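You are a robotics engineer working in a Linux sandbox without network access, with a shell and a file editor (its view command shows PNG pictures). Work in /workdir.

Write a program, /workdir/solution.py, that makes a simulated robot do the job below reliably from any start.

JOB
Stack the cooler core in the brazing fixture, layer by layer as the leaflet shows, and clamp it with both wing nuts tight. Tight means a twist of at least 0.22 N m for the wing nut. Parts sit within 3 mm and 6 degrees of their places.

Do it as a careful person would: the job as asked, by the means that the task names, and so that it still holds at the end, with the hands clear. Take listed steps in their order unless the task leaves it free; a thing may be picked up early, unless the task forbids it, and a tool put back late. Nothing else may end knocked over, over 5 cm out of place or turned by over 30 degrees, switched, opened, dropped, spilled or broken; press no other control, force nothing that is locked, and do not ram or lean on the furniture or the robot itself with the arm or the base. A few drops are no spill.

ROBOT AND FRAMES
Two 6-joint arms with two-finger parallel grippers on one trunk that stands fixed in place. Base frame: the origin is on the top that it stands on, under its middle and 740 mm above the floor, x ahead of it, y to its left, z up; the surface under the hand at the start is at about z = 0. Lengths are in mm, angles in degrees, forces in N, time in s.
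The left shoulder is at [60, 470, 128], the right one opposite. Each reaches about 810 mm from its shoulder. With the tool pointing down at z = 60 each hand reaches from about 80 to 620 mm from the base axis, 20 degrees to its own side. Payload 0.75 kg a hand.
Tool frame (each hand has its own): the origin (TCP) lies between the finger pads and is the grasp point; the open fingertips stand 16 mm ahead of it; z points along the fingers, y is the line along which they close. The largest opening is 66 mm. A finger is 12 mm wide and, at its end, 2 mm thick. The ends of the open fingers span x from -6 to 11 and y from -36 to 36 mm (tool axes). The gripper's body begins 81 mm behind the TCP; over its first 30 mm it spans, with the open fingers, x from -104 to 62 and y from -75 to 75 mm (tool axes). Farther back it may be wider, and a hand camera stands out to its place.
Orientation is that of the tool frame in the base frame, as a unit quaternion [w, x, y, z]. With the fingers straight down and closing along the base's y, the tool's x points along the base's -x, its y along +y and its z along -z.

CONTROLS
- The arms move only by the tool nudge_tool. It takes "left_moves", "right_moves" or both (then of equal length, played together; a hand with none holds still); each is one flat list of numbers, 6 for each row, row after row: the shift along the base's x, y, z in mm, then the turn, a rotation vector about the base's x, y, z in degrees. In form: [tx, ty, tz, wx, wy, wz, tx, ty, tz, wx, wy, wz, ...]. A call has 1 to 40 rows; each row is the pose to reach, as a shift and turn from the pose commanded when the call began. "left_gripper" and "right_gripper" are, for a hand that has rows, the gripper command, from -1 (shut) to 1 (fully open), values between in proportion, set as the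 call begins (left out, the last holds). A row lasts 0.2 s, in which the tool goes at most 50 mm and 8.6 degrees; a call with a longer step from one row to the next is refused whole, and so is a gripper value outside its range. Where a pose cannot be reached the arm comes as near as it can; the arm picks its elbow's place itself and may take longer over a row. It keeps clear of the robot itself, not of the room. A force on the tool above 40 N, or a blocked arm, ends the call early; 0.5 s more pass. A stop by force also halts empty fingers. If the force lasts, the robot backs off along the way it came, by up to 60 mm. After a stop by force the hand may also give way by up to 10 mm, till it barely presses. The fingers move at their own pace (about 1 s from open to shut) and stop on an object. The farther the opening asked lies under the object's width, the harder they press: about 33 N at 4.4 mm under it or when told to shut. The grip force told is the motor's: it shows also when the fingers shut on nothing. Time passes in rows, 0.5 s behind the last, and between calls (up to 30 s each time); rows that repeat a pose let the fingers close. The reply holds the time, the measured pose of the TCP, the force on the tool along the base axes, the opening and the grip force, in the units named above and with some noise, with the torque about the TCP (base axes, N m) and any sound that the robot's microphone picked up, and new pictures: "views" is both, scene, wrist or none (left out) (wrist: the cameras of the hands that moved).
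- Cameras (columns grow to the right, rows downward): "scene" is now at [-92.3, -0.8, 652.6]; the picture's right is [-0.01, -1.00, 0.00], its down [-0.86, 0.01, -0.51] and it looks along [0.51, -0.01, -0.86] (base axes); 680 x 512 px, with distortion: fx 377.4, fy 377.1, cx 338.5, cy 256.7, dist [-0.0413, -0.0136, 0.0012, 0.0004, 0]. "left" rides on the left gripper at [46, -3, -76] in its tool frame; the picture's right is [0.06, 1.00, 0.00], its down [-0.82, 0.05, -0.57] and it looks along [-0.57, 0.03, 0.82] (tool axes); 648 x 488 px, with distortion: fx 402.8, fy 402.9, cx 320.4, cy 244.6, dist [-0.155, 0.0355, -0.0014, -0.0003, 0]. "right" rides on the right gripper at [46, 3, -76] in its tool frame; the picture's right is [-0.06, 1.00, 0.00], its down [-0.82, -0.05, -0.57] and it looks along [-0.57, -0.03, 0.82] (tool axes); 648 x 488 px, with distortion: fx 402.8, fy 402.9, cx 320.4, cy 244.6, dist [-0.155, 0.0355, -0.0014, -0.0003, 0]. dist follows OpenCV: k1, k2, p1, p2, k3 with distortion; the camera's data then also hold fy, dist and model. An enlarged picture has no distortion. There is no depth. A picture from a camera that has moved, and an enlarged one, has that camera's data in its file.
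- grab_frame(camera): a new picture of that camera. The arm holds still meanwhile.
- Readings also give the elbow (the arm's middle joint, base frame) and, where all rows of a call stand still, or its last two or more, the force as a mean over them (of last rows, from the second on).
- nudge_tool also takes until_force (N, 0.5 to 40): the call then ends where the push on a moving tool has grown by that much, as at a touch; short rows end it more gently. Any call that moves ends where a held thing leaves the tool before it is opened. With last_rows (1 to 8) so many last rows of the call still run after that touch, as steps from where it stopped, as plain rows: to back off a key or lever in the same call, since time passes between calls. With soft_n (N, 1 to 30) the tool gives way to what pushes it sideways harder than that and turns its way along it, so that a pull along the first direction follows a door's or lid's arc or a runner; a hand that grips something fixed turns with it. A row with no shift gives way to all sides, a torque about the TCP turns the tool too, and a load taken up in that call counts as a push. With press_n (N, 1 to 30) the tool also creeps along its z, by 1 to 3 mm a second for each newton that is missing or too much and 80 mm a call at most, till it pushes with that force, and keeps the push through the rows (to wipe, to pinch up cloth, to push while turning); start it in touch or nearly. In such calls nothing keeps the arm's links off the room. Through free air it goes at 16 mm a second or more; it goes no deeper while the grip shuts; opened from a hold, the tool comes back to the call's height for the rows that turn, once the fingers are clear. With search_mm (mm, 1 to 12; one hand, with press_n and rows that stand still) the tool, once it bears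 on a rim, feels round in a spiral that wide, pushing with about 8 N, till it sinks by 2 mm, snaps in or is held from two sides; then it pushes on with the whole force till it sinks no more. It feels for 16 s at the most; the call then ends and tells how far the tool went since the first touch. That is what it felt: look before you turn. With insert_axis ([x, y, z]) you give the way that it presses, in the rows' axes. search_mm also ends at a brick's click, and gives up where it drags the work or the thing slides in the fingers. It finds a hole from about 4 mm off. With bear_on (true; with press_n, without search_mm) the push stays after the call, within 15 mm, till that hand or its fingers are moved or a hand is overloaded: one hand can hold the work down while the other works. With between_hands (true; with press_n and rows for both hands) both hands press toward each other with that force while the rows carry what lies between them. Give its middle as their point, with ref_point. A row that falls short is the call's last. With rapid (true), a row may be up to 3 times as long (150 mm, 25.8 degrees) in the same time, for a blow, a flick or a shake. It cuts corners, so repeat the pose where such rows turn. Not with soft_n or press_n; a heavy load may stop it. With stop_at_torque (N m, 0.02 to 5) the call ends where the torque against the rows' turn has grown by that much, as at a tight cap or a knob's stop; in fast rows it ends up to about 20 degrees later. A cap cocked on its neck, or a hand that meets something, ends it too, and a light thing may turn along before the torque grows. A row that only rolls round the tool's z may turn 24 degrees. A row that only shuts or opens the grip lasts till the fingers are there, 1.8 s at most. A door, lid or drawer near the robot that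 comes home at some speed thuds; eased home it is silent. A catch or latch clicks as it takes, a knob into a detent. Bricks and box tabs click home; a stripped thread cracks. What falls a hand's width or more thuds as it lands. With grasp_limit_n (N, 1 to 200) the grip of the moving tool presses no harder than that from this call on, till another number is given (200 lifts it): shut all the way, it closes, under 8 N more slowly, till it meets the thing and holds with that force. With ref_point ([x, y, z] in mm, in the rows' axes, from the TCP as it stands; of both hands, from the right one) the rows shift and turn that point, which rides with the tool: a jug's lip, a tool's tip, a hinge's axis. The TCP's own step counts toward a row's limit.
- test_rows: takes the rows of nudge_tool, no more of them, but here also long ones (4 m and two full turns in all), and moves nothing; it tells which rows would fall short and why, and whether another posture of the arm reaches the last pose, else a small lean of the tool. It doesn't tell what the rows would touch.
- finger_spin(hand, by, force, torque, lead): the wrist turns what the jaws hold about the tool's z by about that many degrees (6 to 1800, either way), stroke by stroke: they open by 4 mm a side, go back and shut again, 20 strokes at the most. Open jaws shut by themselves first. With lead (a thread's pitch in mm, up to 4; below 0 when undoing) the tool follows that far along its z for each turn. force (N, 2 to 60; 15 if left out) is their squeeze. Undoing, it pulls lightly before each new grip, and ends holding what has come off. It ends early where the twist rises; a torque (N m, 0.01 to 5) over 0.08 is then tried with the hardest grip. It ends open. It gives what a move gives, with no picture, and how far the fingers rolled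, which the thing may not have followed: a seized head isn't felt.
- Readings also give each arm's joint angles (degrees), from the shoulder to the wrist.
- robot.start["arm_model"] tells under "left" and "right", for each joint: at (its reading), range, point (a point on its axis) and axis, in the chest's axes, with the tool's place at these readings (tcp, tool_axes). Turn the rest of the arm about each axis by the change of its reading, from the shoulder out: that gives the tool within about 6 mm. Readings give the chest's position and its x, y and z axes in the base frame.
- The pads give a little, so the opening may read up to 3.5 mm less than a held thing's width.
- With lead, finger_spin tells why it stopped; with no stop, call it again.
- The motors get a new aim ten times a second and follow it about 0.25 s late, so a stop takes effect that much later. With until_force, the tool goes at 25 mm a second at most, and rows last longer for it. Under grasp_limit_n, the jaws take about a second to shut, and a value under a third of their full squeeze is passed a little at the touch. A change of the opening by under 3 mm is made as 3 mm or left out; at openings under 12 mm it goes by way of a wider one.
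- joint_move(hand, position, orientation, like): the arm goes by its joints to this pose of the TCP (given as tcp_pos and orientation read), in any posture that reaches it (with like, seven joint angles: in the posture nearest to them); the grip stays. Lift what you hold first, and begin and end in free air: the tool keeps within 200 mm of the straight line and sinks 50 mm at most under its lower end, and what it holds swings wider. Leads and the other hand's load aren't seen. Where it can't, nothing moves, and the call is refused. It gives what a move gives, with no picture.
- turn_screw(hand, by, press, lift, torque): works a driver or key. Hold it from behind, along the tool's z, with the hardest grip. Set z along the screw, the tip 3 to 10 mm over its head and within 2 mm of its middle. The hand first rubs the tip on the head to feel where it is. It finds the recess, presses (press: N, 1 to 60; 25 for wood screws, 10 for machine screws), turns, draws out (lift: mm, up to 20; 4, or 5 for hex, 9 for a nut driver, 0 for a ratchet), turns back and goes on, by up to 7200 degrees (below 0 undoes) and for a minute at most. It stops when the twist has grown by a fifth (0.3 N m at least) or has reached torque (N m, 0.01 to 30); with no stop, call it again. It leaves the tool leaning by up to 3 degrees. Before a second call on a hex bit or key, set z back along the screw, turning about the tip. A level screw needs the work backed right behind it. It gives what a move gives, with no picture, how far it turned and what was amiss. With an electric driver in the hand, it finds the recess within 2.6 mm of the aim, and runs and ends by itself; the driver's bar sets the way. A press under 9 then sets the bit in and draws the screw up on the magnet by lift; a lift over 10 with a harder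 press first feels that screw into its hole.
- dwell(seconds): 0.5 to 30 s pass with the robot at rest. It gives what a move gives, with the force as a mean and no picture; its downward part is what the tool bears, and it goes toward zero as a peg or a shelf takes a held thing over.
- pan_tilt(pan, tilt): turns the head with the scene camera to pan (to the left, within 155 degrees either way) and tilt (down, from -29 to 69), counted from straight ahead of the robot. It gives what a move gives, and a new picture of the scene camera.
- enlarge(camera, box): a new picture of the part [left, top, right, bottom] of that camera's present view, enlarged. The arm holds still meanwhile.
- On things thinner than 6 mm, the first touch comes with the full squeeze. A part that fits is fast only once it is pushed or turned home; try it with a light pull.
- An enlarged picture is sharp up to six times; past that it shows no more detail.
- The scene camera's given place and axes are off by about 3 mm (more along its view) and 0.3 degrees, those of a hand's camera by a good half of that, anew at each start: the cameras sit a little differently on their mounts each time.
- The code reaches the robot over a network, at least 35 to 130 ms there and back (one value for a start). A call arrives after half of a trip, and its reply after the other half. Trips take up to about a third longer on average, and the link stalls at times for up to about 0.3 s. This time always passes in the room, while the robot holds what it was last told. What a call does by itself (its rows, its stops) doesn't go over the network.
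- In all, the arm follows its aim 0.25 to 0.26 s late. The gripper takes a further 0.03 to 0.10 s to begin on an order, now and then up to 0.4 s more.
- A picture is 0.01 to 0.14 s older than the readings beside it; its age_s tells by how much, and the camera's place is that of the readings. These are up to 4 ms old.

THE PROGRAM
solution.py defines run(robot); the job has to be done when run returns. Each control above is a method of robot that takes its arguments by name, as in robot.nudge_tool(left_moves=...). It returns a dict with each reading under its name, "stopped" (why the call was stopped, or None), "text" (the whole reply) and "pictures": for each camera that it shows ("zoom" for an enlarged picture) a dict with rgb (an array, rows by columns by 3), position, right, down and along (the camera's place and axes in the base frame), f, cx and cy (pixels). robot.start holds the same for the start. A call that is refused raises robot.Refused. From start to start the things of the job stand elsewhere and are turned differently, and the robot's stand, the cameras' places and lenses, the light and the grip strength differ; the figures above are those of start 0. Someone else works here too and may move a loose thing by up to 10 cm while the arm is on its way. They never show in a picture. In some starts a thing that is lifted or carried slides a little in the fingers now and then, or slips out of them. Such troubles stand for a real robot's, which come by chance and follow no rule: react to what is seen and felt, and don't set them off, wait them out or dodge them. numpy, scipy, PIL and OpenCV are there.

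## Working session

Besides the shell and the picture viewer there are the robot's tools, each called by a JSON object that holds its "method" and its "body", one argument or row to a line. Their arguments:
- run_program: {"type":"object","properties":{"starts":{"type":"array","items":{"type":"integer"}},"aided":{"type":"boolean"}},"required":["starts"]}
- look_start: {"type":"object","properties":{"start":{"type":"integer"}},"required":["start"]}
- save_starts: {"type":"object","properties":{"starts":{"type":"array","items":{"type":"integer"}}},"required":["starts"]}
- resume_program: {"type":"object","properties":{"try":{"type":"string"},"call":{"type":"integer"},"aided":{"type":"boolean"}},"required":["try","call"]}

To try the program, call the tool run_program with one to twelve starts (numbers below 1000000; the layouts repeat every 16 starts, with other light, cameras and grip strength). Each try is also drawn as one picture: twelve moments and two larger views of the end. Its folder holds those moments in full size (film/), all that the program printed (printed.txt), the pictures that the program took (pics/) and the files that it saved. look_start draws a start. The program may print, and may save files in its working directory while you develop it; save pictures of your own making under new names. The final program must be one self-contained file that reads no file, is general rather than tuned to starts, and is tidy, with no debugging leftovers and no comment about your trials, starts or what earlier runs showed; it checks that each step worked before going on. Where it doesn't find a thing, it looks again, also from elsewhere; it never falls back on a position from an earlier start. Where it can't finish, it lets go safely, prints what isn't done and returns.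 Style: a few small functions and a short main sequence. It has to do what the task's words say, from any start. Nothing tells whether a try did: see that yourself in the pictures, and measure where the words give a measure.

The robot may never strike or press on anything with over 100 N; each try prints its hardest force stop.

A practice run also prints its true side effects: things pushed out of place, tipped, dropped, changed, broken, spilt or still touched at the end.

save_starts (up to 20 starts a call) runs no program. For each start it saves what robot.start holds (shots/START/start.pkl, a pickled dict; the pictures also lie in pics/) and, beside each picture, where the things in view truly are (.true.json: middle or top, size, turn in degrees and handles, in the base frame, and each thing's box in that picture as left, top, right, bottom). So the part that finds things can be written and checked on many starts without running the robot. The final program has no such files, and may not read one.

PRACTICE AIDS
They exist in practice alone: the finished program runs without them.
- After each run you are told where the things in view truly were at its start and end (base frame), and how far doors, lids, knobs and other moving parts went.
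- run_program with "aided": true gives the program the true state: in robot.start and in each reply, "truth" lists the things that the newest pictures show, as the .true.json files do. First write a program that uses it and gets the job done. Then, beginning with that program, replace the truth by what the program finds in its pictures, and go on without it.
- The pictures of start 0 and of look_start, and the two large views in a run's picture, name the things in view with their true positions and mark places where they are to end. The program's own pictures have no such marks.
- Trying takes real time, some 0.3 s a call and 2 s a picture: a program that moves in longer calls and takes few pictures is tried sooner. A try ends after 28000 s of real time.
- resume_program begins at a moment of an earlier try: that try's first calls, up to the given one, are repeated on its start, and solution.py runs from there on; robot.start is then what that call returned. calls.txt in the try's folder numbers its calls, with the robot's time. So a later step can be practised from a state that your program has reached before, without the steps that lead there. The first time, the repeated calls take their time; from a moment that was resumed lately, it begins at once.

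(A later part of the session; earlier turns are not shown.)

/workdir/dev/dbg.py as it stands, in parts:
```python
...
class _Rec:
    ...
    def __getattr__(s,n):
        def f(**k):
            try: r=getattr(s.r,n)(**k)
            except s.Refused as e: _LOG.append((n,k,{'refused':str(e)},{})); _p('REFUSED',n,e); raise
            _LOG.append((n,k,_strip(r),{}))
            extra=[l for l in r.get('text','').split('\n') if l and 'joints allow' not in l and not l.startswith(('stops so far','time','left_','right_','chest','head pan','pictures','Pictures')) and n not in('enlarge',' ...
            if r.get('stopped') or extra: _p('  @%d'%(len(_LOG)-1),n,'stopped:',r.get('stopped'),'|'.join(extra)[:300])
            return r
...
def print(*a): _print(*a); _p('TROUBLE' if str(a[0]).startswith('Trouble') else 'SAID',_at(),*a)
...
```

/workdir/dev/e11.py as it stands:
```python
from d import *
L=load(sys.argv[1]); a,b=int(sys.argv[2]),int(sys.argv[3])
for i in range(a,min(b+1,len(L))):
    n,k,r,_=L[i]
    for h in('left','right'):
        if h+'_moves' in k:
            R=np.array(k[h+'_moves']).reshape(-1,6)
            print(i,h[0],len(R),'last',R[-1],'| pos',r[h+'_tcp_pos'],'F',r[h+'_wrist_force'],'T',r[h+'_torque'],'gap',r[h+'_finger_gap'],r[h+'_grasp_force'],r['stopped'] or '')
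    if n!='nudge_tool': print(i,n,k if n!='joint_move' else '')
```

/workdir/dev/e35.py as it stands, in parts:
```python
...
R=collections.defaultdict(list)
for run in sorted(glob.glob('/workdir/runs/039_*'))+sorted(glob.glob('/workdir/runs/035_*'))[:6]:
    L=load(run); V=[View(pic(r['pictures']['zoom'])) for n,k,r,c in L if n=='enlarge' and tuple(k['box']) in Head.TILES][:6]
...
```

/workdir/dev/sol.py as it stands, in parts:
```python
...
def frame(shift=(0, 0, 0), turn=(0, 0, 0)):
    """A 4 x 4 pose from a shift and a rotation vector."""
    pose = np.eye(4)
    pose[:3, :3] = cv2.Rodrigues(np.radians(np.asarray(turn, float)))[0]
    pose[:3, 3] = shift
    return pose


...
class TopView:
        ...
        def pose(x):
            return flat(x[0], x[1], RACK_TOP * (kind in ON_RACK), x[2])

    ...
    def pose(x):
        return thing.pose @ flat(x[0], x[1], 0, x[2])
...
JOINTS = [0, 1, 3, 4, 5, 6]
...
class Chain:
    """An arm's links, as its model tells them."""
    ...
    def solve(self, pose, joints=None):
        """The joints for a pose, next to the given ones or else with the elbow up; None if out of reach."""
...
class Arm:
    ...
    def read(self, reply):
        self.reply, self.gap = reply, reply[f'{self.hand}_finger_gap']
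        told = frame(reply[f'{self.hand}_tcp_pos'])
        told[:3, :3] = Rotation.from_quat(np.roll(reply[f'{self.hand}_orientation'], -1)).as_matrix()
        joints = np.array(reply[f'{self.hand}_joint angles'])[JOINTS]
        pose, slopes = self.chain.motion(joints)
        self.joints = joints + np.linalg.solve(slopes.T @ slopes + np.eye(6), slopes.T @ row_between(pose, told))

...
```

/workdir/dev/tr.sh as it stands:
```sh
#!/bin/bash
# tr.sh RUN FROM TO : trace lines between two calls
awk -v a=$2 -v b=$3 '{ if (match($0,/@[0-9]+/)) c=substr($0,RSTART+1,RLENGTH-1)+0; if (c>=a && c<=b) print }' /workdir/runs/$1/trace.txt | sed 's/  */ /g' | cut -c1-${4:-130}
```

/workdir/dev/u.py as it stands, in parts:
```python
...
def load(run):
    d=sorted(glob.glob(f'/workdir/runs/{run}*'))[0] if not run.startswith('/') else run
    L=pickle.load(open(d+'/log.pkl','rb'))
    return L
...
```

View /workdir/v.png

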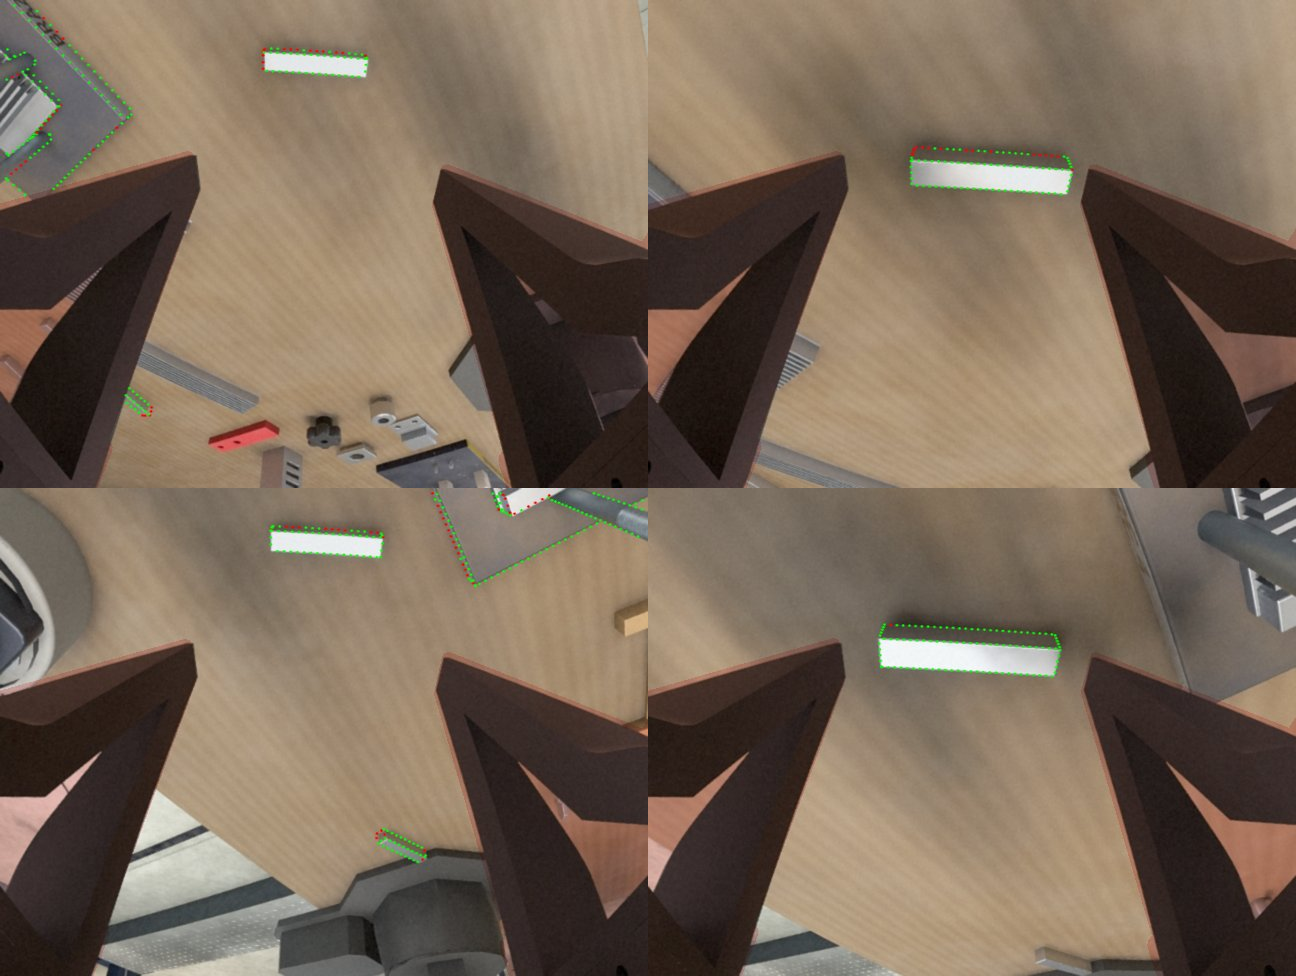

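```bash
cd /workdir/dev; cat d.py | head -30; cat > e36.py <<'E'
from d import *
from sol import *
np.set_printoptions(precision=2,suppress=True,linewidth=200)
L=load(sys.argv[1]); a,b=int(sys.argv[2]),int(sys.argv[3]); h=sys.argv[4]
S=L[0][2]; ch=Chain(S['arm_model'][h],S['chest position'])
aim=np.array(S[h+'_joint angles'])[JOINTS]
for i,(n,k,r,_) in enumerate(L[:b+1]):
    if n=='joint_move' and k['hand']==h: aim=np.array(k['like'])[JOINTS]; 
    if n=='nudge_tool' and h+'_moves' in k:
        R=np.array(k[h+'_moves']).reshape(-1,6); P=ch.pose(aim); js=[]
        for row in R:
            Q=frame(turn=row[3:])@P; Q[:3,3]=P[:3,3]+row[:3]; aim=ch.solve(Q,aim); js.append(aim)
        if i>=a:
            j=np.array(r[h+'_joint angles'])
            print(i,len(R),'j',j,'j-aim',j[JOINTS]-aim,'last step',js[-1]-js[-2],'t',r['time'])
E
python3 e36.py 039_start229 150 222 left;  python3 e36.py 039_start229 281 291 left
```

```text
import numpy as np, cv2, pickle, glob, sys, time
from u import load,pic,mont,plot
from sol import *
import sol
def draw(view,scene,x,scale=1,spacing=5,box=None):
    im=view.image.copy(); im[view.open==0]*=(1,.7,.7); im=np.clip(im*min(2.0,max(1,110/im.mean())),0,255).astype(np.uint8)
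    im=cv2.resize(im,None,fx=scale,fy=scale,interpolation=cv2.INTER_CUBIC)
    p,n,_,o=expected_edges(view,scene,x,spacing)
    if len(p):
        e,c=view.nearest_edges(p,n,2)
        for u,ee,cc in zip(p,e,c): cv2.circle(im,tuple(np.round(((u+.5)*scale-.5)*16).astype(int)),11,(0,255,0) if abs(ee)<1.2 and cc>.4 else (255,0,0),-1,cv2.LINE_AA,4)
    if box is not None: im=im[int(box[1]*scale):int(box[3]*scale),int(box[0]*scale):int(box[2]*scale)]
    return im
def tiles(i):
    L=load('00%d_start%d'%(4 if i<8 else 5,i))
    return [View(pic(r['pictures']['zoom'])) for n,k,r,c in L if n=='enlarge'],[r['truth'] for n,k,r,c in L if n=='pan_tilt'][0]
NAMES={'thick side plate':'thick plate','thin parting sheet':'thin sheet'}
def true_things(tr):
    out=[]
    for t in tr:
        k=NAMES.get(t['name'],t['name'])
        if k in SIZES: out.append(Thing(k,flat(*t['centre'][:2],t['foot_top_z'][0],t['yaw']+(90 if k=='wing nut' else 0))))
    return out
class Fake:
    def test_rows(s,**k): return {'text':'body'}
    def __init__(s,L): s.start=dict(L[0][2]); s.start['pictures']={k:pic(v) for k,v in s.start['pictures'].items()}
def trace(L,hand):
    """(index, name, time, aim, joints, reply, kwargs) for each move of a hand"""
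    a=Arm(Fake(L),hand); cmd=a.chain.pose(a.joints); out=[]; aim=a.joints
    for i,(n,k,r,_) in enumerate(L):
151 16 j [ 63.  -28.7   0.  135.    1.6  73.8  82.7] j-aim [ 0.2   0.33  0.37 -0.02  0.14  0.14] last step [-0.13 -0.49 -0.37 -0.12 -0.02 -0.15] t 301.1
153 10 j [ 64.4 -21.    0.  149.5   1.5  51.4  84.1] j-aim [ 0.12  0.35  0.43 -0.08 -0.1   0.06] last step [-0.15 -0.55 -0.35  0.11  0.01 -0.17] t 303.9
155 5 j [ 64.2 -19.    0.  150.7   1.4  48.2  83.9] j-aim [ 0.29  0.23  0.35 -0.18  0.12  0.23] last step [ 0.15 -0.56 -0.35 -0.11  0.01  0.17] t 306.1
156 8 j [ 63.9 -15.8   0.  152.    1.7  43.7  83.6] j-aim [-0.   -0.33  0.    0.04  1.01 -0.05] last step [ 0.   -0.61 -0.35 -0.14  0.04  0.  ] t 308.3
157 5 j [ 63.9 -15.8   0.  152.    1.8  43.7  83.6] j-aim [-0.   -0.33  0.    0.14  1.01 -0.05] last step [-0.15 -1.1  -0.89  0.19  0.04 -0.17] t 309.1
158 2 j [ 63.9 -15.8   0.  152.    1.7  43.7  83.8] j-aim [-0.   -0.33  0.    0.04  1.01  0.15] last step [0. 0. 0. 0. 0. 0.] t 314.9
159 15 j [ 63.9 -29.7   0.  140.8   1.5  69.7  83.9] j-aim [ 0.22  0.53  0.94 -0.24  0.12  0.21] last step [-0.    0.55  0.35  0.14 -0.04 -0.17] t 318.7
160 6 j [ 62.1 -28.5   0.  135.3   1.6  74.5  82.1] j-aim [-0.17  0.57  0.91 -0.04  0.15 -0.24] last step [ 0.15 -0.61  0.46  0.   -0.03  0.16] t 320.6
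161 16 j [-18.5 -35.6   0.  116.5   0.8  98.2 -16.5] j-aim [-0.56  0.02  1.17 -0.83 -0.92 -0.83] last step [ 0.08  0.54  0.51  0.12 -0.01  0.09] t 324.4
171 16 j [ 63.2 -28.5   0.  134.5   1.9  73.9  83. ] j-aim [-0.11  0.29  0.53 -0.09 -0.02 -0.16] last step [ 0.04 -0.53 -0.59  0.    0.19  0.06] t 331.5
173 11 j [ 64.6 -20.8   0.  149.2   1.9  51.7  84.5] j-aim [-0.09  0.41  0.55  0.07  0.    0.03] last step [ 0.06 -0.55 -0.66 -0.07  0.23  0.1 ] t 334.5
175 5 j [ 64.5 -19.3   0.  150.9   1.7  48.5  84.2] j-aim [ 0.16  0.27  0.56 -0.13  0.13  0.07] last step [-0.06 -0.55 -0.66 -0.07  0.23 -0.1 ] t 336.6
176 8 j [ 64.5 -16.4   0.  152.5   1.7  43.7  84.5] j-aim [ 0.26 -0.53  0.4  -0.1   0.81  0.52] last step [-0.02 -0.58 -0.7  -0.06  0.28 -0.04] t 338.8
177 5 j [ 64.6 -16.4   0.  152.5   1.6  43.7  84.6] j-aim [ 0.36 -0.53  0.4  -0.2   0.81  0.62] last step [-0.02 -1.05 -1.24 -0.01  0.29 -0.04] t 339.6
178 5 j [ 64.5 -16.4   0.  152.6   1.6  43.7  84.6] j-aim [ 0.35  0.38  0.67 -0.31 -0.08  0.78] last step [-0.02 -0.   -0.   -0.   -0.   -0.04] t 341.3
179 5 j [ 64.5 -16.4   0.  152.6   1.6  43.7  84.6] j-aim [ 0.36  0.43  0.65 -0.33 -0.09  0.8 ] last step [-0.02 -0.   -0.   -0.   -0.   -0.04] t 342.9
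180 5 j [ 64.5 -16.4   0.  152.6   1.6  43.7  84.6] j-aim [ 0.36  0.43  0.65 -0.33 -0.09  0.8 ] last step [-0.02 -0.   -0.   -0.   -0.   -0.04] t 344.5
181 2 j [ 64.5 -16.4   0.  152.6   1.6  43.8  84.6] j-aim [ 0.36  0.43  0.65 -0.33  0.01  0.8 ] last step [0. 0. 0. 0. 0. 0.] t 350.0
182 8 j [ 64.8 -21.6   0.  149.7   1.7  52.7  84.9] j-aim [ 0.17  0.9   0.79 -0.16  0.04  0.17] last step [ 0.    0.55  0.7   0.   -0.28  0.  ] t 352.4
183 10 j [ 63.5 -29.3   0.  135.6   1.8  75.   83.7] j-aim [ 0.08  0.25  1.06 -0.1   0.47  0.02] last step [-0.02  0.63  0.72 -0.06 -0.26 -0.04] t 355.0
184 20 j [67.3 31.1  0.  59.6  0.6 88.5 -9.8] j-aim [ 0.24 -1.57  4.82 -1.13 -2.49  0.77] last step [ 0.16  2.75 -3.5  -0.01  0.71 -4.17] t 359.6
185 9 j [ 67.8  37.4   0.   52.1   0.6  89.6 -19.9] j-aim [ 0.37 -0.52  4.91 -1.07 -2.91  0.64] last step [-0.01 -1.31  0.77 -0.04 -0.17 -0.01] t 362.1
186 6 j [ 67.8  37.9   0.   55.9   0.7  86.1 -20.4] j-aim [ 0.52 -0.37  4.93 -1.33 -2.7   0.46] last step [-0.06 -1.48 -0.94  0.19  0.35  0.11] t 363.9
187 5 j [ 67.8  38.8   0.   54.8   0.3  86.6 -20. ] j-aim [ 0.29  0.19  4.09 -1.07 -2.54  0.53] last step [-0.   -1.66  0.77 -0.05 -0.17 -0.16] t 365.5
188 5 j [ 67.8  38.7   0.   54.9   0.4  86.7 -20.3] j-aim [ 0.3   0.36  3.79 -1.06 -2.04  0.31] last step [ 0.    0.    0.94  0.08 -0.35  0.12] t 367.1
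189 5 j [ 67.9  38.7   0.   55.5   0.3  86.1 -20.3] j-aim [ 0.38  0.42  4.7  -1.14 -2.94  0.24] last step [-0.   -0.    1.12  0.   -0.52 -0.1 ] t 368.8
190 5 j [ 67.9  38.6   0.   55.3   0.2  86.5 -19.8] j-aim [ 0.34  0.34  4.9  -1.07 -2.97  0.62] last step [-0.   -0.    1.29  0.   -0.69 -0.12] t 370.5
192 5 j [ 68.   38.7   0.   53.1   0.2  88.4 -19.9] j-aim [ 0.37 -0.34  4.51 -1.02 -2.61  0.62] last step [-0.   -1.74  1.47  0.   -0.87  0.06] t 372.4
193 5 j [ 67.7  39.4   0.   52.3   1.3  88.1 -20.7] j-aim [ 0.56  0.15  3.93 -1.15 -2.75  0.39] last step [ 0.01 -1.88  1.64  0.08 -0.    0.08] t 374.1
194 5 j [ 67.7  39.3   0.   53.1   1.   88.4 -20.2] j-aim [ 0.43  0.06  4.62 -0.99 -2.27  0.61] last step [-0.    0.    0.   -0.04 -0.92 -0.06] t 375.7
195 5 j [ 67.7  39.3   0.   52.4   0.8  88.  -20.4] j-aim [ 0.42  0.11  4.09 -1.13 -2.79  0.47] last step [-0.   -0.    1.67 -0.03 -0.    0.03] t 377.3
197 5 j [ 67.7  39.3   0.   52.5   0.8  88.1 -20.4] j-aim [ 0.41  0.13  4.03 -1.19 -2.34  0.42] last step [ 0.   -0.    0.    0.05 -0.   -0.02] t 379.2
198 5 j [ 67.7  39.2   0.   53.1   0.8  87.6 -20.4] j-aim [ 0.4   0.05  4.71 -1.23 -2.87  0.37] last step [-0.   -0.    1.72  0.03 -0.   -0.03] t 380.9
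199 5 j [ 67.7  39.2   0.   52.7   1.   87.9 -20.4] j-aim [ 0.42  0.08  4.6  -1.13 -2.55  0.34] last step [-0.   -0.    1.85  0.01 -0.88 -0.06] t 382.5
200 5 j [ 67.7  39.2   0.   52.8   1.1  87.6 -20.4] j-aim [ 0.42  0.11  4.66 -1.06 -2.75  0.31] last step [-0.   -0.    1.9   0.   -0.   -0.07] t 384.1
201 20 j [ 67.6  42.3   0.   62.    1.5  75.6 -20.4] j-aim [ 0.53 -0.04  4.66 -1.11 -2.65  0.48] last step [ 0.05 -1.89 -1.94  0.02  0.91  0.09] t 388.8
202 9 j [ 67.8  44.8   0.   57.5   1.6  77.9 -20.1] j-aim [ 0.37  0.37  3.88 -1.02 -1.96  0.42] last step [-0.05 -1.9   1.94  0.   -0.91 -0.09] t 391.2
203 5 j [ 67.8  44.8   0.   57.5   1.6  77.9 -20.1] j-aim [ 0.38  0.17  4.51 -1.21 -2.45  0.36] last step [-0.   -0.03 -0.02  0.    0.   -0.  ] t 392.8
204 2 j [ 67.8  44.8   0.   57.5   1.6  77.8 -20.1] j-aim [ 0.38  0.17  4.51 -1.21 -2.55  0.36] last step [0. 0. 0. 0. 0. 0.] t 394.0
205 13 j [ 67.8  43.2   0.   46.7   1.6  90.9 -19.9] j-aim [ 0.35  0.66  4.85 -1.14 -2.66  0.51] last step [-0.   -1.9   1.94  0.   -0.91 -0.  ] t 397.3
206 6 j [ 68.7  40.1   0.   44.1   1.5  95.1 -18.9] j-aim [ 0.3  -2.01  6.17 -1.26 -3.24  0.37] last step [-0.05  1.8   2.01  0.   -0.95 -0.09] t 399.1
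207 20 j [ 17.7  -2.9   0.   85.3   1.5 100.1 -17.7] j-aim [ 0.22  0.77  1.87 -1.16 -1.33 -0.45] last step [-3.75 -3.26  3.11 -0.    0.18  0.14] t 403.7
208 20 j [-19.  -34.2   0.  112.9   1.5 101.6 -16.9] j-aim [-0.76 -0.23  1.93 -1.11 -0.47 -0.92] last step [ 0.06  0.82 -2.18 -0.02 -1.07 -0.09] t 408.4
212 20 j [ 73.4  -1.3   0.  101.7  -0.4  79.7 123.3] j-aim [-0.31 -0.12  0.75  0.09  0.13 -0.41] last step [ 4.07  1.39 -0.17 -0.18 -1.04  6.16] t 415.0
213 9 j [ 83.3   2.1   0.  102.7  -0.8  77.7 138. ] j-aim [-0.24  1.35 -0.2   0.14 -0.28 -0.14] last step [ 0.11 -1.38  2.36 -0.03  0.89 -0.26] t 417.4
215 11 j [ 83.8  12.5   0.  109.2  -1.8  61.4 139.7] j-aim [-0.08  1.42  0.86 -0.02 -0.32  0.14] last step [ 0.09 -1.28 -2.18  0.15  1.07 -0.27] t 420.6
216 6 j [ 83.9  12.5   0.  109.3  -1.9  61.1 139.4] j-aim [ 0.02  1.42  0.96 -0.12 -0.62 -0.16] last step [ 0.    0.53 -2.68  0.05  1.27  0.27] t 422.4
218 6 j [ 83.9  13.6   0.  109.9  -2.   59.4 140.2] j-aim [-0.03  1.25  0.66 -0.16 -0.16  0.3 ] last step [-0.09 -1.28 -2.18  0.15  1.07 -0.27] t 424.5
219 10 j [ 84.   15.3   0.  111.5  -2.2  55.6 139.8] j-aim [ 0.12  1.29  0.75  0.06 -0.35 -0.22] last step [-0.06 -1.12 -2.36  0.26  1.24  0.21] t 427.1
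220 8 j [ 84.   15.    0.  111.7  -2.3  55.5 140.3] j-aim [ 0.12  0.99  0.95 -0.04 -0.45  0.28] last step [-0.06  0.25 -2.89  0.15  1.48 -0.21] t 429.3
221 14 j [ 84.    7.1   0.   99.8  -1.3  73.2 139.2] j-aim [-0.06  0.91 -0.01  0.04  0.06  0.01] last step [ 0.    1.1   2.36 -0.26 -1.24  0.21] t 432.9
222 7 j [ 80.5   2.1   0.  103.   -1.   73.3 135.6] j-aim [ 0.07  0.84  0.82  0.06 -0.15  0.02] last step [-0.06  1.09 -2.18 -0.    1.07  0.21] t 434.9
281 20 j [ 78.9  43.7   0.   39.1   5.   91.8 -44.1] j-aim [-0.14  0.2   1.09 -0.12 -0.    0.11] last step [ 0.43  0.35 -0.34  0.02 -0.03 -0.12] t 527.4
282 5 j [ 79.1  43.8   0.   40.2   4.9  91.9 -44.1] j-aim [-0.06  1.55  0.38 -0.14 -0.49  0.02] last step [-0.02 -1.36  1.92 -0.08  0.6   0.14] t 529.0
284 10 j [ 78.3  45.4   0.   55.7   5.1  76.  -46. ] j-aim [ 0.08  1.73  0.97 -0.14 -0.38  0.09] last step [ 0.04 -1.35 -1.92 -0.1   0.48  0.12] t 531.9
286 5 j [ 78.3  46.6   0.   54.9   5.1  75.  -46. ] j-aim [-0.06  1.9  -0.15 -0.12 -0.07  0.18] last step [-0.04 -1.35  1.92 -0.1   0.48  0.12] t 533.8
287 8 j [ 78.4  46.3   0.   57.3   5.3  72.6 -46.5] j-aim [ 0.01  0.71  0.47 -0.    0.12 -0.08] last step [-0.05 -1.29 -1.81 -0.11  0.48  0.14] t 536.0
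288 6 j [ 78.4  47.3   0.   56.2   5.1  72.5 -46.2] j-aim [ 0.01  1.71 -0.63 -0.2   0.02  0.22] last step [-0.05 -1.95  1.46  0.26  0.38 -0.14] t 537.9
289 5 j [ 78.4  46.3   0.   57.1   5.3  72.8 -46.4] j-aim [ 0.01  0.71  0.27 -0.    0.32  0.02] last step [ 0.    0.37 -2.31  0.1   0.34  0.14] t 539.5
290 14 j [ 78.4  45.2   0.   43.8   4.9  88.4 -45.4] j-aim [ 0.04  3.17 -0.41 -0.3   0.28  0.11] last step [-0.   -1.28  1.81  0.11 -0.48 -0.14] t 543.0
291 7 j [ 78.2  42.1   0.   42.1   5.1  92.7 -45.5] j-aim [ 0.03  1.79 -0.56  0.01  0.36 -0.02] last step [ 0.05  1.09  1.71  0.   -0.43 -0.15] t 545.0
```

```bash
cd /workdir/dev; cat > e37.py <<'E'
from d import *
import re,collections,zlib
np.set_printoptions(precision=2,suppress=True,linewidth=200)
for run in sorted(glob.glob('/workdir/runs/039_*')):
    name=run.split('/')[-1]; L=load(name); c=collections.Counter(); ex={}
    for i,(n,k,r,_) in enumerate(L):
        if n in('nudge_tool','joint_move'):
            for l in r.get('text','').split('\n'):
                if l and not l.startswith(('stops so far','time','left_','right_','chest','head pan','pictures','Pictures')):
                    key=re.sub(r'[-\d.]+','#',l)[:60].replace('left','H').replace('right','H'); c[key]+=1; ex.setdefault(key,(i,l))
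    print(name,dict(c))
    D=pickle.loads(zlib.decompress(open(glob.glob(run+'/state_end*')[0],'rb').read()))
    for a in D['arms']: print('   ',a['lags'].ravel())
    if '229' in name:
        for v in ex.values(): print(v)
        for i in (149,150): print(L[i][0],L[i][2]['text'])
E
python3 e37.py
```

```text
039_start220 {"H joints allow a turn about the tool's z of: [#, #]": 641, 'stopped in row # (H hand): the torque grew by the amount': 2, 'stopped in row # (H hand): the torque grew by the amount ': 1}
    [-0.27 -0.04 -0.08  0.59 -0.11  0.77 -0.16  0.03 -0.14  0.5  -0.24  0.33]
    [-0.19  0.06 -0.37  0.54  0.06  1.13 -0.08  0.14 -0.19 -0.21 -0.26 -0.17]
039_start221 {"H joints allow a turn about the tool's z of: [#, #]": 388, 'H hand out of reach, approached as far as the arm can: ro': 28, 'stopped in row # (H hand): the held thing H the tool; ': 1}
    [-1.91  2.14  0.33  6.11 -1.21 -3.53 -0.08  0.08 -0.33  1.1  -2.01  2.15]
    [-0.08  0.14  0.08  0.56 -0.03  0.75 -0.25  0.27 -0.12  0.21  0.01  0.12]
039_start222 {"H joints allow a turn about the tool's z of: [#, #]": 721, 'stopped in row # (H hand): the held thing H the tool;': 2, 'stopped in row # (H hand): the torque grew by the amount': 1, 'stopped in row # (H hand): the torque grew by the amount ': 2}
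    [-0.24 -0.08 -0.2   0.45  0.03  0.69 -0.09  0.12 -0.13  0.27 -0.28  0.22]
    [-0.32 -0.12  0.31  0.95 -0.17  0.6  -0.03  0.17 -0.1   0.32 -0.36 -0.3 ]
039_start223 {"H joints allow a turn about the tool's z of: [#, #]": 818, 'stopped in row # (H hand): the torque grew by the amount': 1, 'stopped in row # (H hand): the torque grew by the amount ': 2}
    [-0.13  0.17 -0.23  0.67 -0.05  0.83 -0.04 -0.03 -0.13  0.27  0.02  0.18]
    [-0.15 -0.09  0.16  0.65 -0.02  0.39 -0.11  0.04 -0.04  0.47 -0.23  0.11]
039_start224 {"H joints allow a turn about the tool's z of: [#, #]": 649, 'stopped in row # (H hand): the torque grew by the amount': 1, 'stopped in row # (H hand): the torque grew by the amount ': 1}
    [-0.08  0.1  -0.19  0.47  0.07  0.69 -0.14 -0.   -0.28 -0.04 -0.04  0.07]
    [-0.17 -0.07  0.1   0.64  0.02  0.8  -0.01 -0.   -0.21  0.2  -0.23 -0.25]
039_start225 {"H joints allow a turn about the tool's z of: [#, #]": 673, 'stopped in row # (H hand): the torque grew by the amount': 2, 'stopped in row # (H hand): the torque grew by the amount ': 1}
    [-0.1   0.03 -0.24  0.63 -0.08  0.85 -0.13  0.22 -0.15  0.04 -0.21  0.21]
    [-0.1   0.01  0.25  0.64 -0.13  0.35 -0.23 -0.05 -0.04  0.34 -0.13  0.06]
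039_start226 {"H joints allow a turn about the tool's z of: [#, #]": 424, 'stopped in row # (H hand): the force on the tool passed ': 1}
    [-0.07  0.3  -0.22  0.51 -0.04  0.92 -0.05  0.21 -0.12  0.3  -0.15 -0.12]
    [-0.28  0.06 -0.24  0.39 -0.04  0.81 -0.01  0.06 -0.18  0.34 -0.13  0.12]
039_start227 {"H joints allow a turn about the tool's z of: [#, #]": 693, 'stopped in row # (H hand): the torque grew by the amount': 1, 'stopped in row # (H hand): the torque grew by the amount ': 2}
    [-0.2   0.35 -0.05  0.8  -0.22  0.64 -0.26  0.06 -0.11  0.29  0.1   0.21]
    [ 0.    0.58 -0.05  0.76 -0.18  0.24 -0.27 -0.12 -0.04  0.56 -0.09  0.15]
039_start228 {"H joints allow a turn about the tool's z of: [#, #]": 706, 'stopped in row # (H hand): the held thing H the tool;': 1, 'stopped in row # (H hand): the torque grew by the amount': 1, 'stopped in row # (H hand): the torque grew by the amount ': 1}
    [-0.17  0.19 -0.17  0.64 -0.14  0.92 -0.14  0.21 -0.08  0.09 -0.23  0.23]
    [-0.42 -0.25 -0.12  0.35  0.25  1.06  0.04  0.22 -0.4   0.01 -0.54 -0.35]
039_start229 {"H joints allow a turn about the tool's z of: [#, #]": 848, 'H hand out of reach, approached as far as the arm can: ro': 2, 'stopped in row # (H hand): the held thing H the tool;': 1, 'stopped in row # (H hand): the torque grew by the amount': 2, 'stopped in row # (H hand): the torque grew by the amount ': 2}
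    [-0.16  0.17 -0.09  0.67 -0.04  0.81  0.22 -0.09 -0.22  0.04 -0.23  0.39]
    [-0.2   0.06  0.01  0.49 -0.04  0.85 -0.03  0.05 -0.13  0.23 -0.14  0.16]
(1, "left joints allow a turn about the tool's z of: [160.0, -180.0]")
(157, "left hand out of reach, approached as far as the arm can: row 1 (row 1: the arm would meet the robot's body; short by 5.0 mm and 1.0 degrees)")
(856, 'stopped in row 6 (right hand): the held thing left the tool; the commanded pose is now the measured one')
(1066, 'stopped in row 10 (right hand): the torque grew by the amount asked; the commanded pose is now the measured one')
(1130, 'stopped in row 17 (left hand): the torque grew by the amount asked; the commanded pose is now the measured one')
test_rows every row is in reach
test_rows every row is in reach
039_start230 {"H joints allow a turn about the tool's z of: [#, #]": 777, 'stopped in row # (H hand): the torque grew by the amount': 1, 'stopped in row # (H hand): the torque grew by the amount ': 2}
    [-0.09  0.08 -0.11  0.73 -0.13  0.63  0.03  0.06 -0.23  0.24 -0.2   0.12]
    [-0.07  0.33  0.25  0.88 -0.27  0.34 -0.11 -0.14 -0.01  0.24 -0.05  0.28]
039_start231 {"H joints allow a turn about the tool's z of: [#, #]": 763, 'stopped in row # (H hand): the torque grew by the amount': 1, 'stopped in row # (H hand): the torque grew by the amount ': 2}
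    [-0.26 -0.21 -0.06  0.56 -0.01  0.74 -0.08  0.05 -0.08  0.12 -0.16 -0.23]
    [-0.25  0.09  0.34  0.73 -0.24  0.38 -0.19 -0.03  0.08  0.2   0.02  0.2 ]
```

```bash
cd /workdir; ls runs/039_start220 | grep -v "^fit\|^state"; cat runs/039_start220/printed.txt | tail -5; for r in runs/039_*; do echo $r; grep -A200 "== pressure bar" $r/trace.txt | grep "lower z6\|stack_part/head press\|nut True" | sed 's/  */ /g' | cut -c1-90 | head -9; done
```

```text
calls.txt
film
film.png
log.pkl
pics
printed.txt
solution.py
trace.txt
Trouble: the left arm does not reach [543. 130.  35.].
Trouble: the left arm does not reach [543. 130.  36.].
The core is stacked and both wing nuts are tight.
calls 878 real 1708 s
runs/039_start220
 lower z6 [-0.4 0.4 0.4 -0.1 0. 0.1] @597
 lower z67 [ 0.1 0.2 -0.2 0.2 0.1 0.2] @623
 lower z67 [ 0.5 0.2 -0.2 -0.1 -0.1 0.1] @624
 lower z67 [-0.7 0.3 0. 0.2 0. 0. ] @625
 lower z67 [ 0.2 -1.1 -0.4 -0. -0. 0. ] @626
 lower z67 [ 1.2 0.4 -0.1 0. 0. -0. ] @627
 lower z67 [-0.2 0.3 -0.3 0. 0.1 -0. ] @628
 fit 122 @637 stack_part/head pressure bar q 1.00/258 s 1.00 x [-1.1 0. -0.6 0.4 -0.3 -0.1
 nut True z 81.6
runs/039_start221
runs/039_start222
 lower z66 [ 0.2 -0.5 0.3 0. -0.1 0. ] @695
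 lower z66 [ 0.4 0.3 -0.3 0.2 -0. 0. ] @696
 lower z66 [-0.5 -0.9 -0.3 0. 0.1 -0. ] @697
 lower z66 [ 0.7 -1.3 -0.2 -0.2 -0. 0.1] @698
 lower z66 [ 0.9 0.5 -0.1 0.1 -0.2 0. ] @699
 lower z66 [-0.4 0.2 -0.5 0.1 0.1 0. ] @700
 fit 121 @709 stack_part/head pressure bar q 0.97/267 s 0.97 x [-0.7 -0.4 -0.7 -0.7 -0.3 -
 nut True z 81.3
 nut True z 81.5
runs/039_start223
 lower z6 [ 0.2 1.4 0.6 0.1 -0. 0.3] @777
 lower z66 [ 1.1 -1.1 0.5 -0.1 -0.2 -0.1] @805
 lower z66 [ 1.2 0.3 1.7 0.1 -0.1 -0. ] @806
 lower z66 [-0.3 -0.3 0.1 -0. 0. -0.1] @807
 lower z66 [ 0.2 -1. 0. -0.2 -0.3 -0. ] @808
 lower z66 [ 1.1 -0.1 0.3 -0.2 -0.2 -0.1] @809
 lower z66 [ 0.1 0.1 -0.5 -0.1 -0.1 -0.1] @811
 fit 139 @820 stack_part/head pressure bar q 1.00/266 s 1.00 x [-0.6 -0.1 -0.8 -1. -0.2 -0
 nut True z 81.6
runs/039_start224
 lower z66 [ 0.9 -0.3 2.8 -0.2 -0.2 0.1] @604
 lower z66 [ 0.4 1. 2.9 -0. -0. 0.1] @607
 lower z66 [-1. -0.5 2.8 -0.2 0.2 0.1] @610
 lower z66 [ 0.4 -0.8 1.3 -0.3 0.1 0.1] @611
 lower z66 [ 0.8 0.5 0.9 -0.1 -0.1 0.1] @612
 lower z66 [ 0.3 0.5 1.2 -0.1 -0. 0.1] @613
 fit 120 @622 stack_part/head pressure bar q 0.90/280 s 0.89 x [-0.8 0.2 -0.5 0.6 -0.1 -0.
 nut True z 81.5
 nut True z 82.0
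runs/039_start225
 lower z67 [-0.1 0.4 1.3 -0.1 -0. -0.2] @611
 lower z67 [-1. 2.2 0.9 0.1 0.1 -0.1] @612
 lower z67 [-1.4 -0.1 0.1 -0.1 0.1 -0.2] @613
 lower z67 [-0.3 -0.9 -0.3 -0.2 0. -0.2] @614
 lower z67 [ 0.9 0.6 -0.2 -0.1 -0. -0.2] @615
 lower z67 [-1. 0.5 -0.2 -0. 0.1 -0.2] @616
 fit 119 @625 stack_part/head pressure bar q 0.99/254 s 0.99 x [-1. -0.6 -1. -1.2 -0.1 0. 
 nut True z 81.1
 lower z6 [-0.7 0.5 0.3 -0. -0.1 0.1] @674
runs/039_start226
runs/039_start227
 lower z66 [-0.6 0.9 3.5 -0.4 -0.1 -0. ] @626
 lower z66 [-0.1 1.3 0.9 0.2 -0.1 -0.1] @627
 lower z66 [-0.6 -0.7 0.1 -0.1 0.2 -0. ] @628
 lower z66 [-0.4 -0.4 0.2 -0.2 -0.1 -0. ] @629
 lower z66 [ 1.1 1. 0.6 -0.1 -0.1 -0.1] @630
 lower z66 [-0.1 1.1 0.2 -0.1 0.1 -0. ] @631
 fit 126 @640 stack_part/head pressure bar q 0.99/275 s 0.99 x [-0.9 0. -0.7 -0.3 -0.2 -0.
 nut True z 81.7
 nut True z 81.9
runs/039_start228
 lower z66 [ 0.6 -0.2 1. -0. -0.1 -0.1] @685
 lower z66 [-0.1 0.5 0.4 0.2 0.3 -0.2] @686
 lower z66 [-0.4 -0.8 -0.1 0.1 0. -0.2] @687
 lower z66 [ 0.3 -0.7 0.9 -0.1 0. 0. ] @688
 lower z66 [ 1.2 0.2 0.7 -0.1 -0.1 -0.1] @689
 lower z66 [ 0.1 0.4 0.8 0.3 0.1 -0.2] @690
 fit 125 @699 stack_part/head pressure bar q 0.97/276 s 0.97 x [-1. 0.1 -0.6 -0.5 -0.1 -0.
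 nut True z 81.9
 nut True z 81.9
runs/039_start229
 lower z66 [-0.3 1. 1.4 0.2 -0. 0. ] @942
 lower z66 [-0.8 1.1 1. 0.2 -0.1 0.1] @943
 lower z66 [-1.3 0.1 0.6 0.2 0.1 0. ] @944
 lower z66 [-0.3 -1.2 0.9 0. -0.1 0. ] @945
 lower z66 [0.1 0.4 0.2 0.1 0.1 0. ] @946
 lower z66 [-0.4 -0.1 0.2 -0. -0. 0. ] @947
 fit 147 @956 stack_part/head pressure bar q 1.00/282 s 0.99 x [ 0.7 -0.4 -0.7 -0.6 0. 0.2
 nut True z 81.3
 nut True z 81.3
runs/039_start230
 lower z66 [-0.7 0.6 0.5 0.1 0.1 -0.1] @1384
 lower z66 [-0.6 2. 0.7 0.3 0.2 -0.1] @1385
 lower z66 [-2. 0.4 0.2 0.2 0.2 -0.1] @1386
 lower z66 [-0.5 -0.8 0.6 -0.2 -0.1 -0.1] @1387
 lower z66 [ 1. 0.8 0.6 -0.2 -0. -0.1] @1388
 lower z66 [-0.4 0.8 0.7 0.1 0.1 -0.1] @1389
 fit 143 @1398 stack_part/head pressure bar q 0.97/266 s 0.97 x [-0.9 -0.1 -0.6 0.2 -0.3 -
 nut True z 81.5
 nut True z 81.6
runs/039_start231
 lower z68 [-0.2 0.4 1.9 -0. -0. -0.4] @733
 lower z68 [-0.4 1. 0.7 0.2 0.1 -0.4] @734
 lower z68 [-1.7 -0.2 0.1 -0. 0.1 -0.4] @735
 lower z68 [-0.7 -0.4 0.1 -0. -0.1 -0.4] @736
 lower z68 [ 0.1 0.9 0.3 0.1 -0.1 -0.1] @737
 lower z68 [-0.9 1.1 0.4 0.1 -0.1 -0.3] @738
 fit 136 @747 stack_part/head pressure bar q 1.00/284 s 1.00 x [-1.1 -0.3 -0.8 -1.1 -0.2 -
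 nut True z 80.5
 nut True z 81.3
```

```bash
cd /workdir; dev/tr.sh 039_start229 440 625 130 | grep -v "take_bearings\|top " | head -75
```

```text
 trim z102 [ 0.1 -0. 0. -0.1 0.2 0.1] @442
 fin 75 @443 check_aim/head narrow fin True [-0.3 0.3 0. 0. 0. 0. ]
 trim z102 [ 0.1 0.3 0. -0.1 0.2 0.1] @443
 lower z33 [-1.5 0.6 0.2 -0. 0.3 -0. ] @444
 fin 76 @453 stack_part/head narrow fin True [-0.3 0. 0. 0. 0. 0. ]
== long bar @453 t856
 lower z54 [-0.5 -0.1 -2.1 0. 0.2 -0.1] @456
 lower z34 [-0.9 -0.5 0.5 -0.2 0.2 -0.1] @457
 lower z34 [-4. -1.3 -0.4 -0.1 0.2 -0.3] @458
 lower z34 [-12. -2.9 -0.3 0.1 0.9 -0.8] @459
 lower z36 [-0.5 -1.2 0.7 -0.3 0.1 -0.1] @460
 take left long bar [463.4 233.4 0. ] yaw 74 hold [0. 0. 4.5] lean 0 cost 0.0 to [244.3 -32.3 32.3] @462 t884
 lower z34 [ 1.5 -0.6 1.8 -0.2 -0.3 0. ] @465
 fit 78 @466 look_at/hand long bar q 1.00/100 s 0.92 x [-5.9 0.8 -0.8 -0. 0. -0.1]
 lower z34 [-0.2 -0. 1.4 -0.1 -0.1 0.1] @467
 fit 79 @468 look_at/hand long bar q 1.00/104 s 0.91 x [ 0.5 0.1 -0.3 -0. -0. 0. ]
 lower z3 [ 1.2 0.7 1.1 -0.1 -0.2 -0.1] @470
 trim z4 [ 0.3 -0.1 0.3 -0.3 0. 0.1] @471
 took gap 8.8 force 33.7 @472 t901
 fit 80 @478 check_grip/hand long bar q 1.00/105 s 0.93 x [ 0. 0.5 -0.6 -0. -0.9 -0. ]
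 trim z105 [-0. 0.4 0.3 0. 0.1 0.1] @481
 fit 81 @482 check_grip/hand long bar q 0.99/107 s 0.93 x [-0.3 0. 0.6 0. 0.3 -0. ]
 fit 82 @483 check_aim/head long bar q 1.00/117 s 0.97 x [-0.7 -0.2 0.6 -0. 0.4 -0. ]
 trim z104 [ 0. -0.7 2. 0.2 0.1 0. ] @487
 fit 83 @488 check_grip/hand long bar q 1.00/108 s 0.93 x [ 0.2 0.2 -0.1 -0. -0.3 0. ]
 fit 84 @489 check_aim/head long bar q 0.98/119 s 0.86 x [-0.2 -0.2 0.3 0. 0.3 -0. ]
 trim z103 [ 0.5 0. -0.6 0.4 -0.1 0. ] @492
 lower z48 [-0.5 -0.9 0.5 -0.1 0. -0.2] @493
 trim z48 [ 0.1 0.3 1. 0.2 -0.1 -0.2] @495
 lower z45 [-0.6 -1. 0.1 -0.1 -0. -0.2] @496
TROUBLE @499 t950 Trouble: the left hand met something 4 mm too early.
 lower z35 [-0.8 -0.3 0.8 0.1 0. -0.2] @505
 lower z5 [ 0.7 0.1 0.3 0. -0. -0.1] @506
survey @521 t985 missing []
== long bar @521 t985
 lower z54 [-0.1 0. 1. 0. -0. -0.1] @524
 lower z34 [-0.5 -0.2 0.3 -0.1 0.2 0.2] @525
 lower z34 [-3.5 -0.9 0.4 -0. 0.1 -0.2] @526
 lower z34 [-11.9 -2.6 -0.2 0.2 0.9 -0.7] @527
 lower z36 [-0.6 0.7 0.3 -0.1 0. 0. ] @528
 take left long bar [464.7 233.4 0. ] yaw 74 hold [0. 0. 4.5] lean 0 cost 0.0 to [244.3 -32.3 32.3] @530 t1016
 lower z34 [-0.4 -1.1 0. -0.1 -0.1 -0.2] @533
 fit 86 @534 look_at/hand long bar q 1.00/106 s 0.91 x [ 0.2 -0.4 -0.4 -0. -0. 0. ]
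 lower z4 [ 1.3 -0.5 0.5 -0.1 -0.2 0.1] @536
 trim z5 [0.1 0.2 0.9 0.2 0.3 0.1] @537
 took gap 8.8 force 32.8 @538 t1031
 fit 87 @544 check_grip/hand long bar q 0.99/106 s 0.93 x [-0.5 0.6 -0. -0. -0.5 -0.1]
 trim z104 [ 0.7 -0.8 0.9 -0.5 -0.1 0.1] @549
 fit 88 @550 check_grip/hand long bar q 0.99/108 s 0.93 x [ 0.3 0. -0. -0. 0.2 0. ]
 fit 89 @551 check_aim/head long bar q 0.98/122 s 0.93 x [-0.1 -0.1 0.1 0.2 0.2 -0. ]
 trim z104 [ 0. 0.1 0.8 0.2 -0.1 0. ] @554
 lower z49 [-0.4 0.6 0.5 0.1 0.1 0.1] @555
 trim z49 [-0.4 0.6 0.5 0.1 0.1 0.1] @555
 lower z46 [0.5 0.3 0.4 0.2 0.1 0.1] @556
TROUBLE @559 t1072 Trouble: the left hand met something 4 mm too early.
 lower z36 [ 0.8 0.2 0.6 0. -0.2 0.1] @565
 lower z6 [-0.1 -0.2 -0.1 -0. 0.1 -0.1] @566
survey @581 t1107 missing []
== long bar @581 t1107
 lower z54 [ 0.9 0.1 -0.9 0.2 0. -0. ] @584
 lower z34 [-0.1 0.4 -0.4 0.2 0.2 -0.1] @585
 lower z34 [-3.7 1.1 -1.3 0.4 0.3 -0.2] @586
 lower z34 [-11.4 -0.2 -1.6 0.7 0.9 -0.8] @587
 lower z36 [-5.7 -0.5 -1.7 0.3 0.4 -0.4] @588
 take left long bar [464.6 233.3 0. ] yaw 74 hold [0. 0. 4.5] lean 0 cost 0.0 to [244.3 -32.3 32.3] @590 t1138
 lower z34 [ 0.1 -0.1 0.8 -0.1 0.1 -0.1] @593
 fit 91 @594 look_at/hand long bar q 1.00/104 s 0.91 x [ 0.4 -0.5 -0.4 -0. -0. 0.2]
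 lower z4 [-0.9 0.8 0.2 -0. -0.1 -0.2] @596
 trim z4 [ 0. 0.3 -0.1 -0.2 -0.4 0.2] @597
 took gap 8.8 force 32.9 @598 t1153
 fit 92 @604 check_grip/hand long bar q 1.00/109 s 0.93 x [ 0. 0.4 -0.7 -0.1 -0.9 0. ]
 trim z104 [-0.2 0.1 1.2 0. 0.2 0. ] @608
 fit 93 @609 check_grip/hand long bar q 0.99/110 s 0.93 x [-0.1 0.2 1.5 -0. 1.1 -0.2]
 fit 94 @610 check_aim/head long bar q 1.00/119 s 0.99 x [-0.3 -0.1 -0.2 0.2 -0.2 -0. ]
 trim z102 [-0.3 0.1 0.3 0.2 -0.1 0.1] @614
```

```bash
cd /workdir; for r in runs/039_* runs/035_start21[23]; do echo -n "$r: "; awk '/stack_part\/head narrow fin/{f=1} f&&/lower z/{n++; if(n>=2&&n<=5) printf "%s | ", $0} n==5{exit}' $r/trace.txt | sed 's/  */ /g; s/lower //g' | sed -E 's/(\[ ?[-0-9.]+ [-0-9.]+ [-0-9.]+)[^]]*\]/\1]/g'; echo; done; cd dev; python3 e11.py 039_start229 456 460
```

```text
runs/039_start220:  z34 [ 0. -0.7 -0.] @332 | z34 [-0.2 0.1 0.6] @333 | z34 [-2.2 -1.2 1.2] @334 | z36 [ 0.4 -0.4 0.5] @335 | 
runs/039_start221:  z34 [ 0.4 0.1 0.7] @342 | z34 [-0.6 -1.7 0.4] @343 | z34 [-1.8 0.1 1.1] @344 | z36 [ 0.3 -0.3 1.1] @345 | 
runs/039_start222:  z34 [-0.4 -1.3 -0.6] @361 | z34 [-0.8 0.1 0.6] @362 | z34 [-1.7 -1.1 1.8] @363 | z36 [-0.4 -1.1 0.9] @364 | 
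runs/039_start223:  z34 [-0.1 0.2 0.4] @330 | z34 [-1.2 0.9 0.2] @331 | z34 [-1.6 -0.1 1.5] @332 | z36 [-0.8 0.4 1.3] @333 | 
runs/039_start224:  z34 [-1.3 1.1 -0.8] @296 | z34 [-1. -0.1 -0.4] @297 | z34 [-1.8 -1.2 0.1] @298 | z36 [ 0.3 -0.2 0.7] @299 | 
runs/039_start225:  z34 [ 0.5 0.7 -0.1] @313 | z34 [-0.1 -0.8 0.7] @314 | z34 [-1.5 -1. 1.] @315 | z36 [ 0.9 0.5 -1.4] @316 | 
runs/039_start226:  z34 [-0.9 0. 0.8] @318 | z34 [-0. 0.4 -1.5] @319 | z34 [-0.7 0.9 -0.3] @320 | z36 [ 0.5 -0.3 -2.6] @321 | 
runs/039_start227:  z34 [ 0.4 -1. -0.2] @339 | z34 [-0.5 -1.1 0.9] @340 | z34 [-1. -0.3 0.9] @341 | z36 [ 0.1 -1. 1.3] @342 | 
runs/039_start228:  z34 [-0.1 -0.5 0.6] @341 | z34 [-0.6 -0.2 1.2] @342 | z34 [-1.1 -1. 1.5] @344 | z36 [-0. 0.2 -2.5] @345 | 
runs/039_start229:  z34 [-0.9 -0.5 0.5] @457 | z34 [-4. -1.3 -0.4] @458 | z34 [-12. -2.9 -0.3] @459 | z36 [-0.5 -1.2 0.7] @460 | 
runs/039_start230:  z34 [-0. 0.3 -0.4] @441 | z34 [ 0.8 1.4 -0.7] @442 | z34 [-1.9 0.5 0.1] @443 | z36 [-0.2 0.6 -2.2] @444 | 
runs/039_start231:  z34 [-0.2 -0.4 0.3] @344 | z34 [ 0.5 -1.1 -0.] @345 | z34 [-1.5 -1.1 1.5] @346 | z36 [ 0.1 1. -0.2] @348 | 
runs/035_start212:  z34 [-1. 0.4 -0.6] @349 | z34 [-1.1 -0.2 -0.1] @350 | z34 [-2.8 -1. 0.3] @351 | z36 [ 0.3 -0.4 0.4] @352 | 
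runs/035_start213:  z34 [-0.6 1.5 0.2] @303 | z34 [ 0.7 0.5 1.3] @304 | z34 [-3.1 -0.6 1.8] @305 | z36 [-0. -0.4 -0.7] @306 | 
456 l 9 last [  1.89  -1.71 -72.06  -0.06  -0.14   0.29] | pos [228.1, -21.3, 63.0] F [1.2, -2.2, -1.1] T [-0.02, 0.03, 0.02] gap 5.0 0.1 
457 l 12 last [  0.42  -0.47 -19.95   0.01  -0.04   0.08] | pos [227.9, -21.6, 45.5] F [-0.1, -2.0, -0.6] T [-0.09, -0.09, 0.04] gap 0.0 12.2 
458 l 8 last [ 9.06  0.02  0.19 -0.02 -0.04 -0.01] | pos [233.8, -22.5, 44.7] F [-0.3, -3.0, 0.7] T [0.18, 0.19, -0.07] gap 0.0 12.9 
459 l 9 last [ 8.56  0.02  0.18 -0.02 -0.04 -0.01] | pos [234.5, -24.2, 44.9] F [-4.6, -2.8, 0.4] T [0.23, 0.15, -0.11] gap 0.0 12.0 
460 l 7 last [-5.58  0.03  1.87  0.01  0.03 -0.  ] | pos [240.2, -22.3, 47.8] F [2.1, -5.1, 0.0] T [0.16, 0.05, -0.06] gap 0.0 12.6 
```

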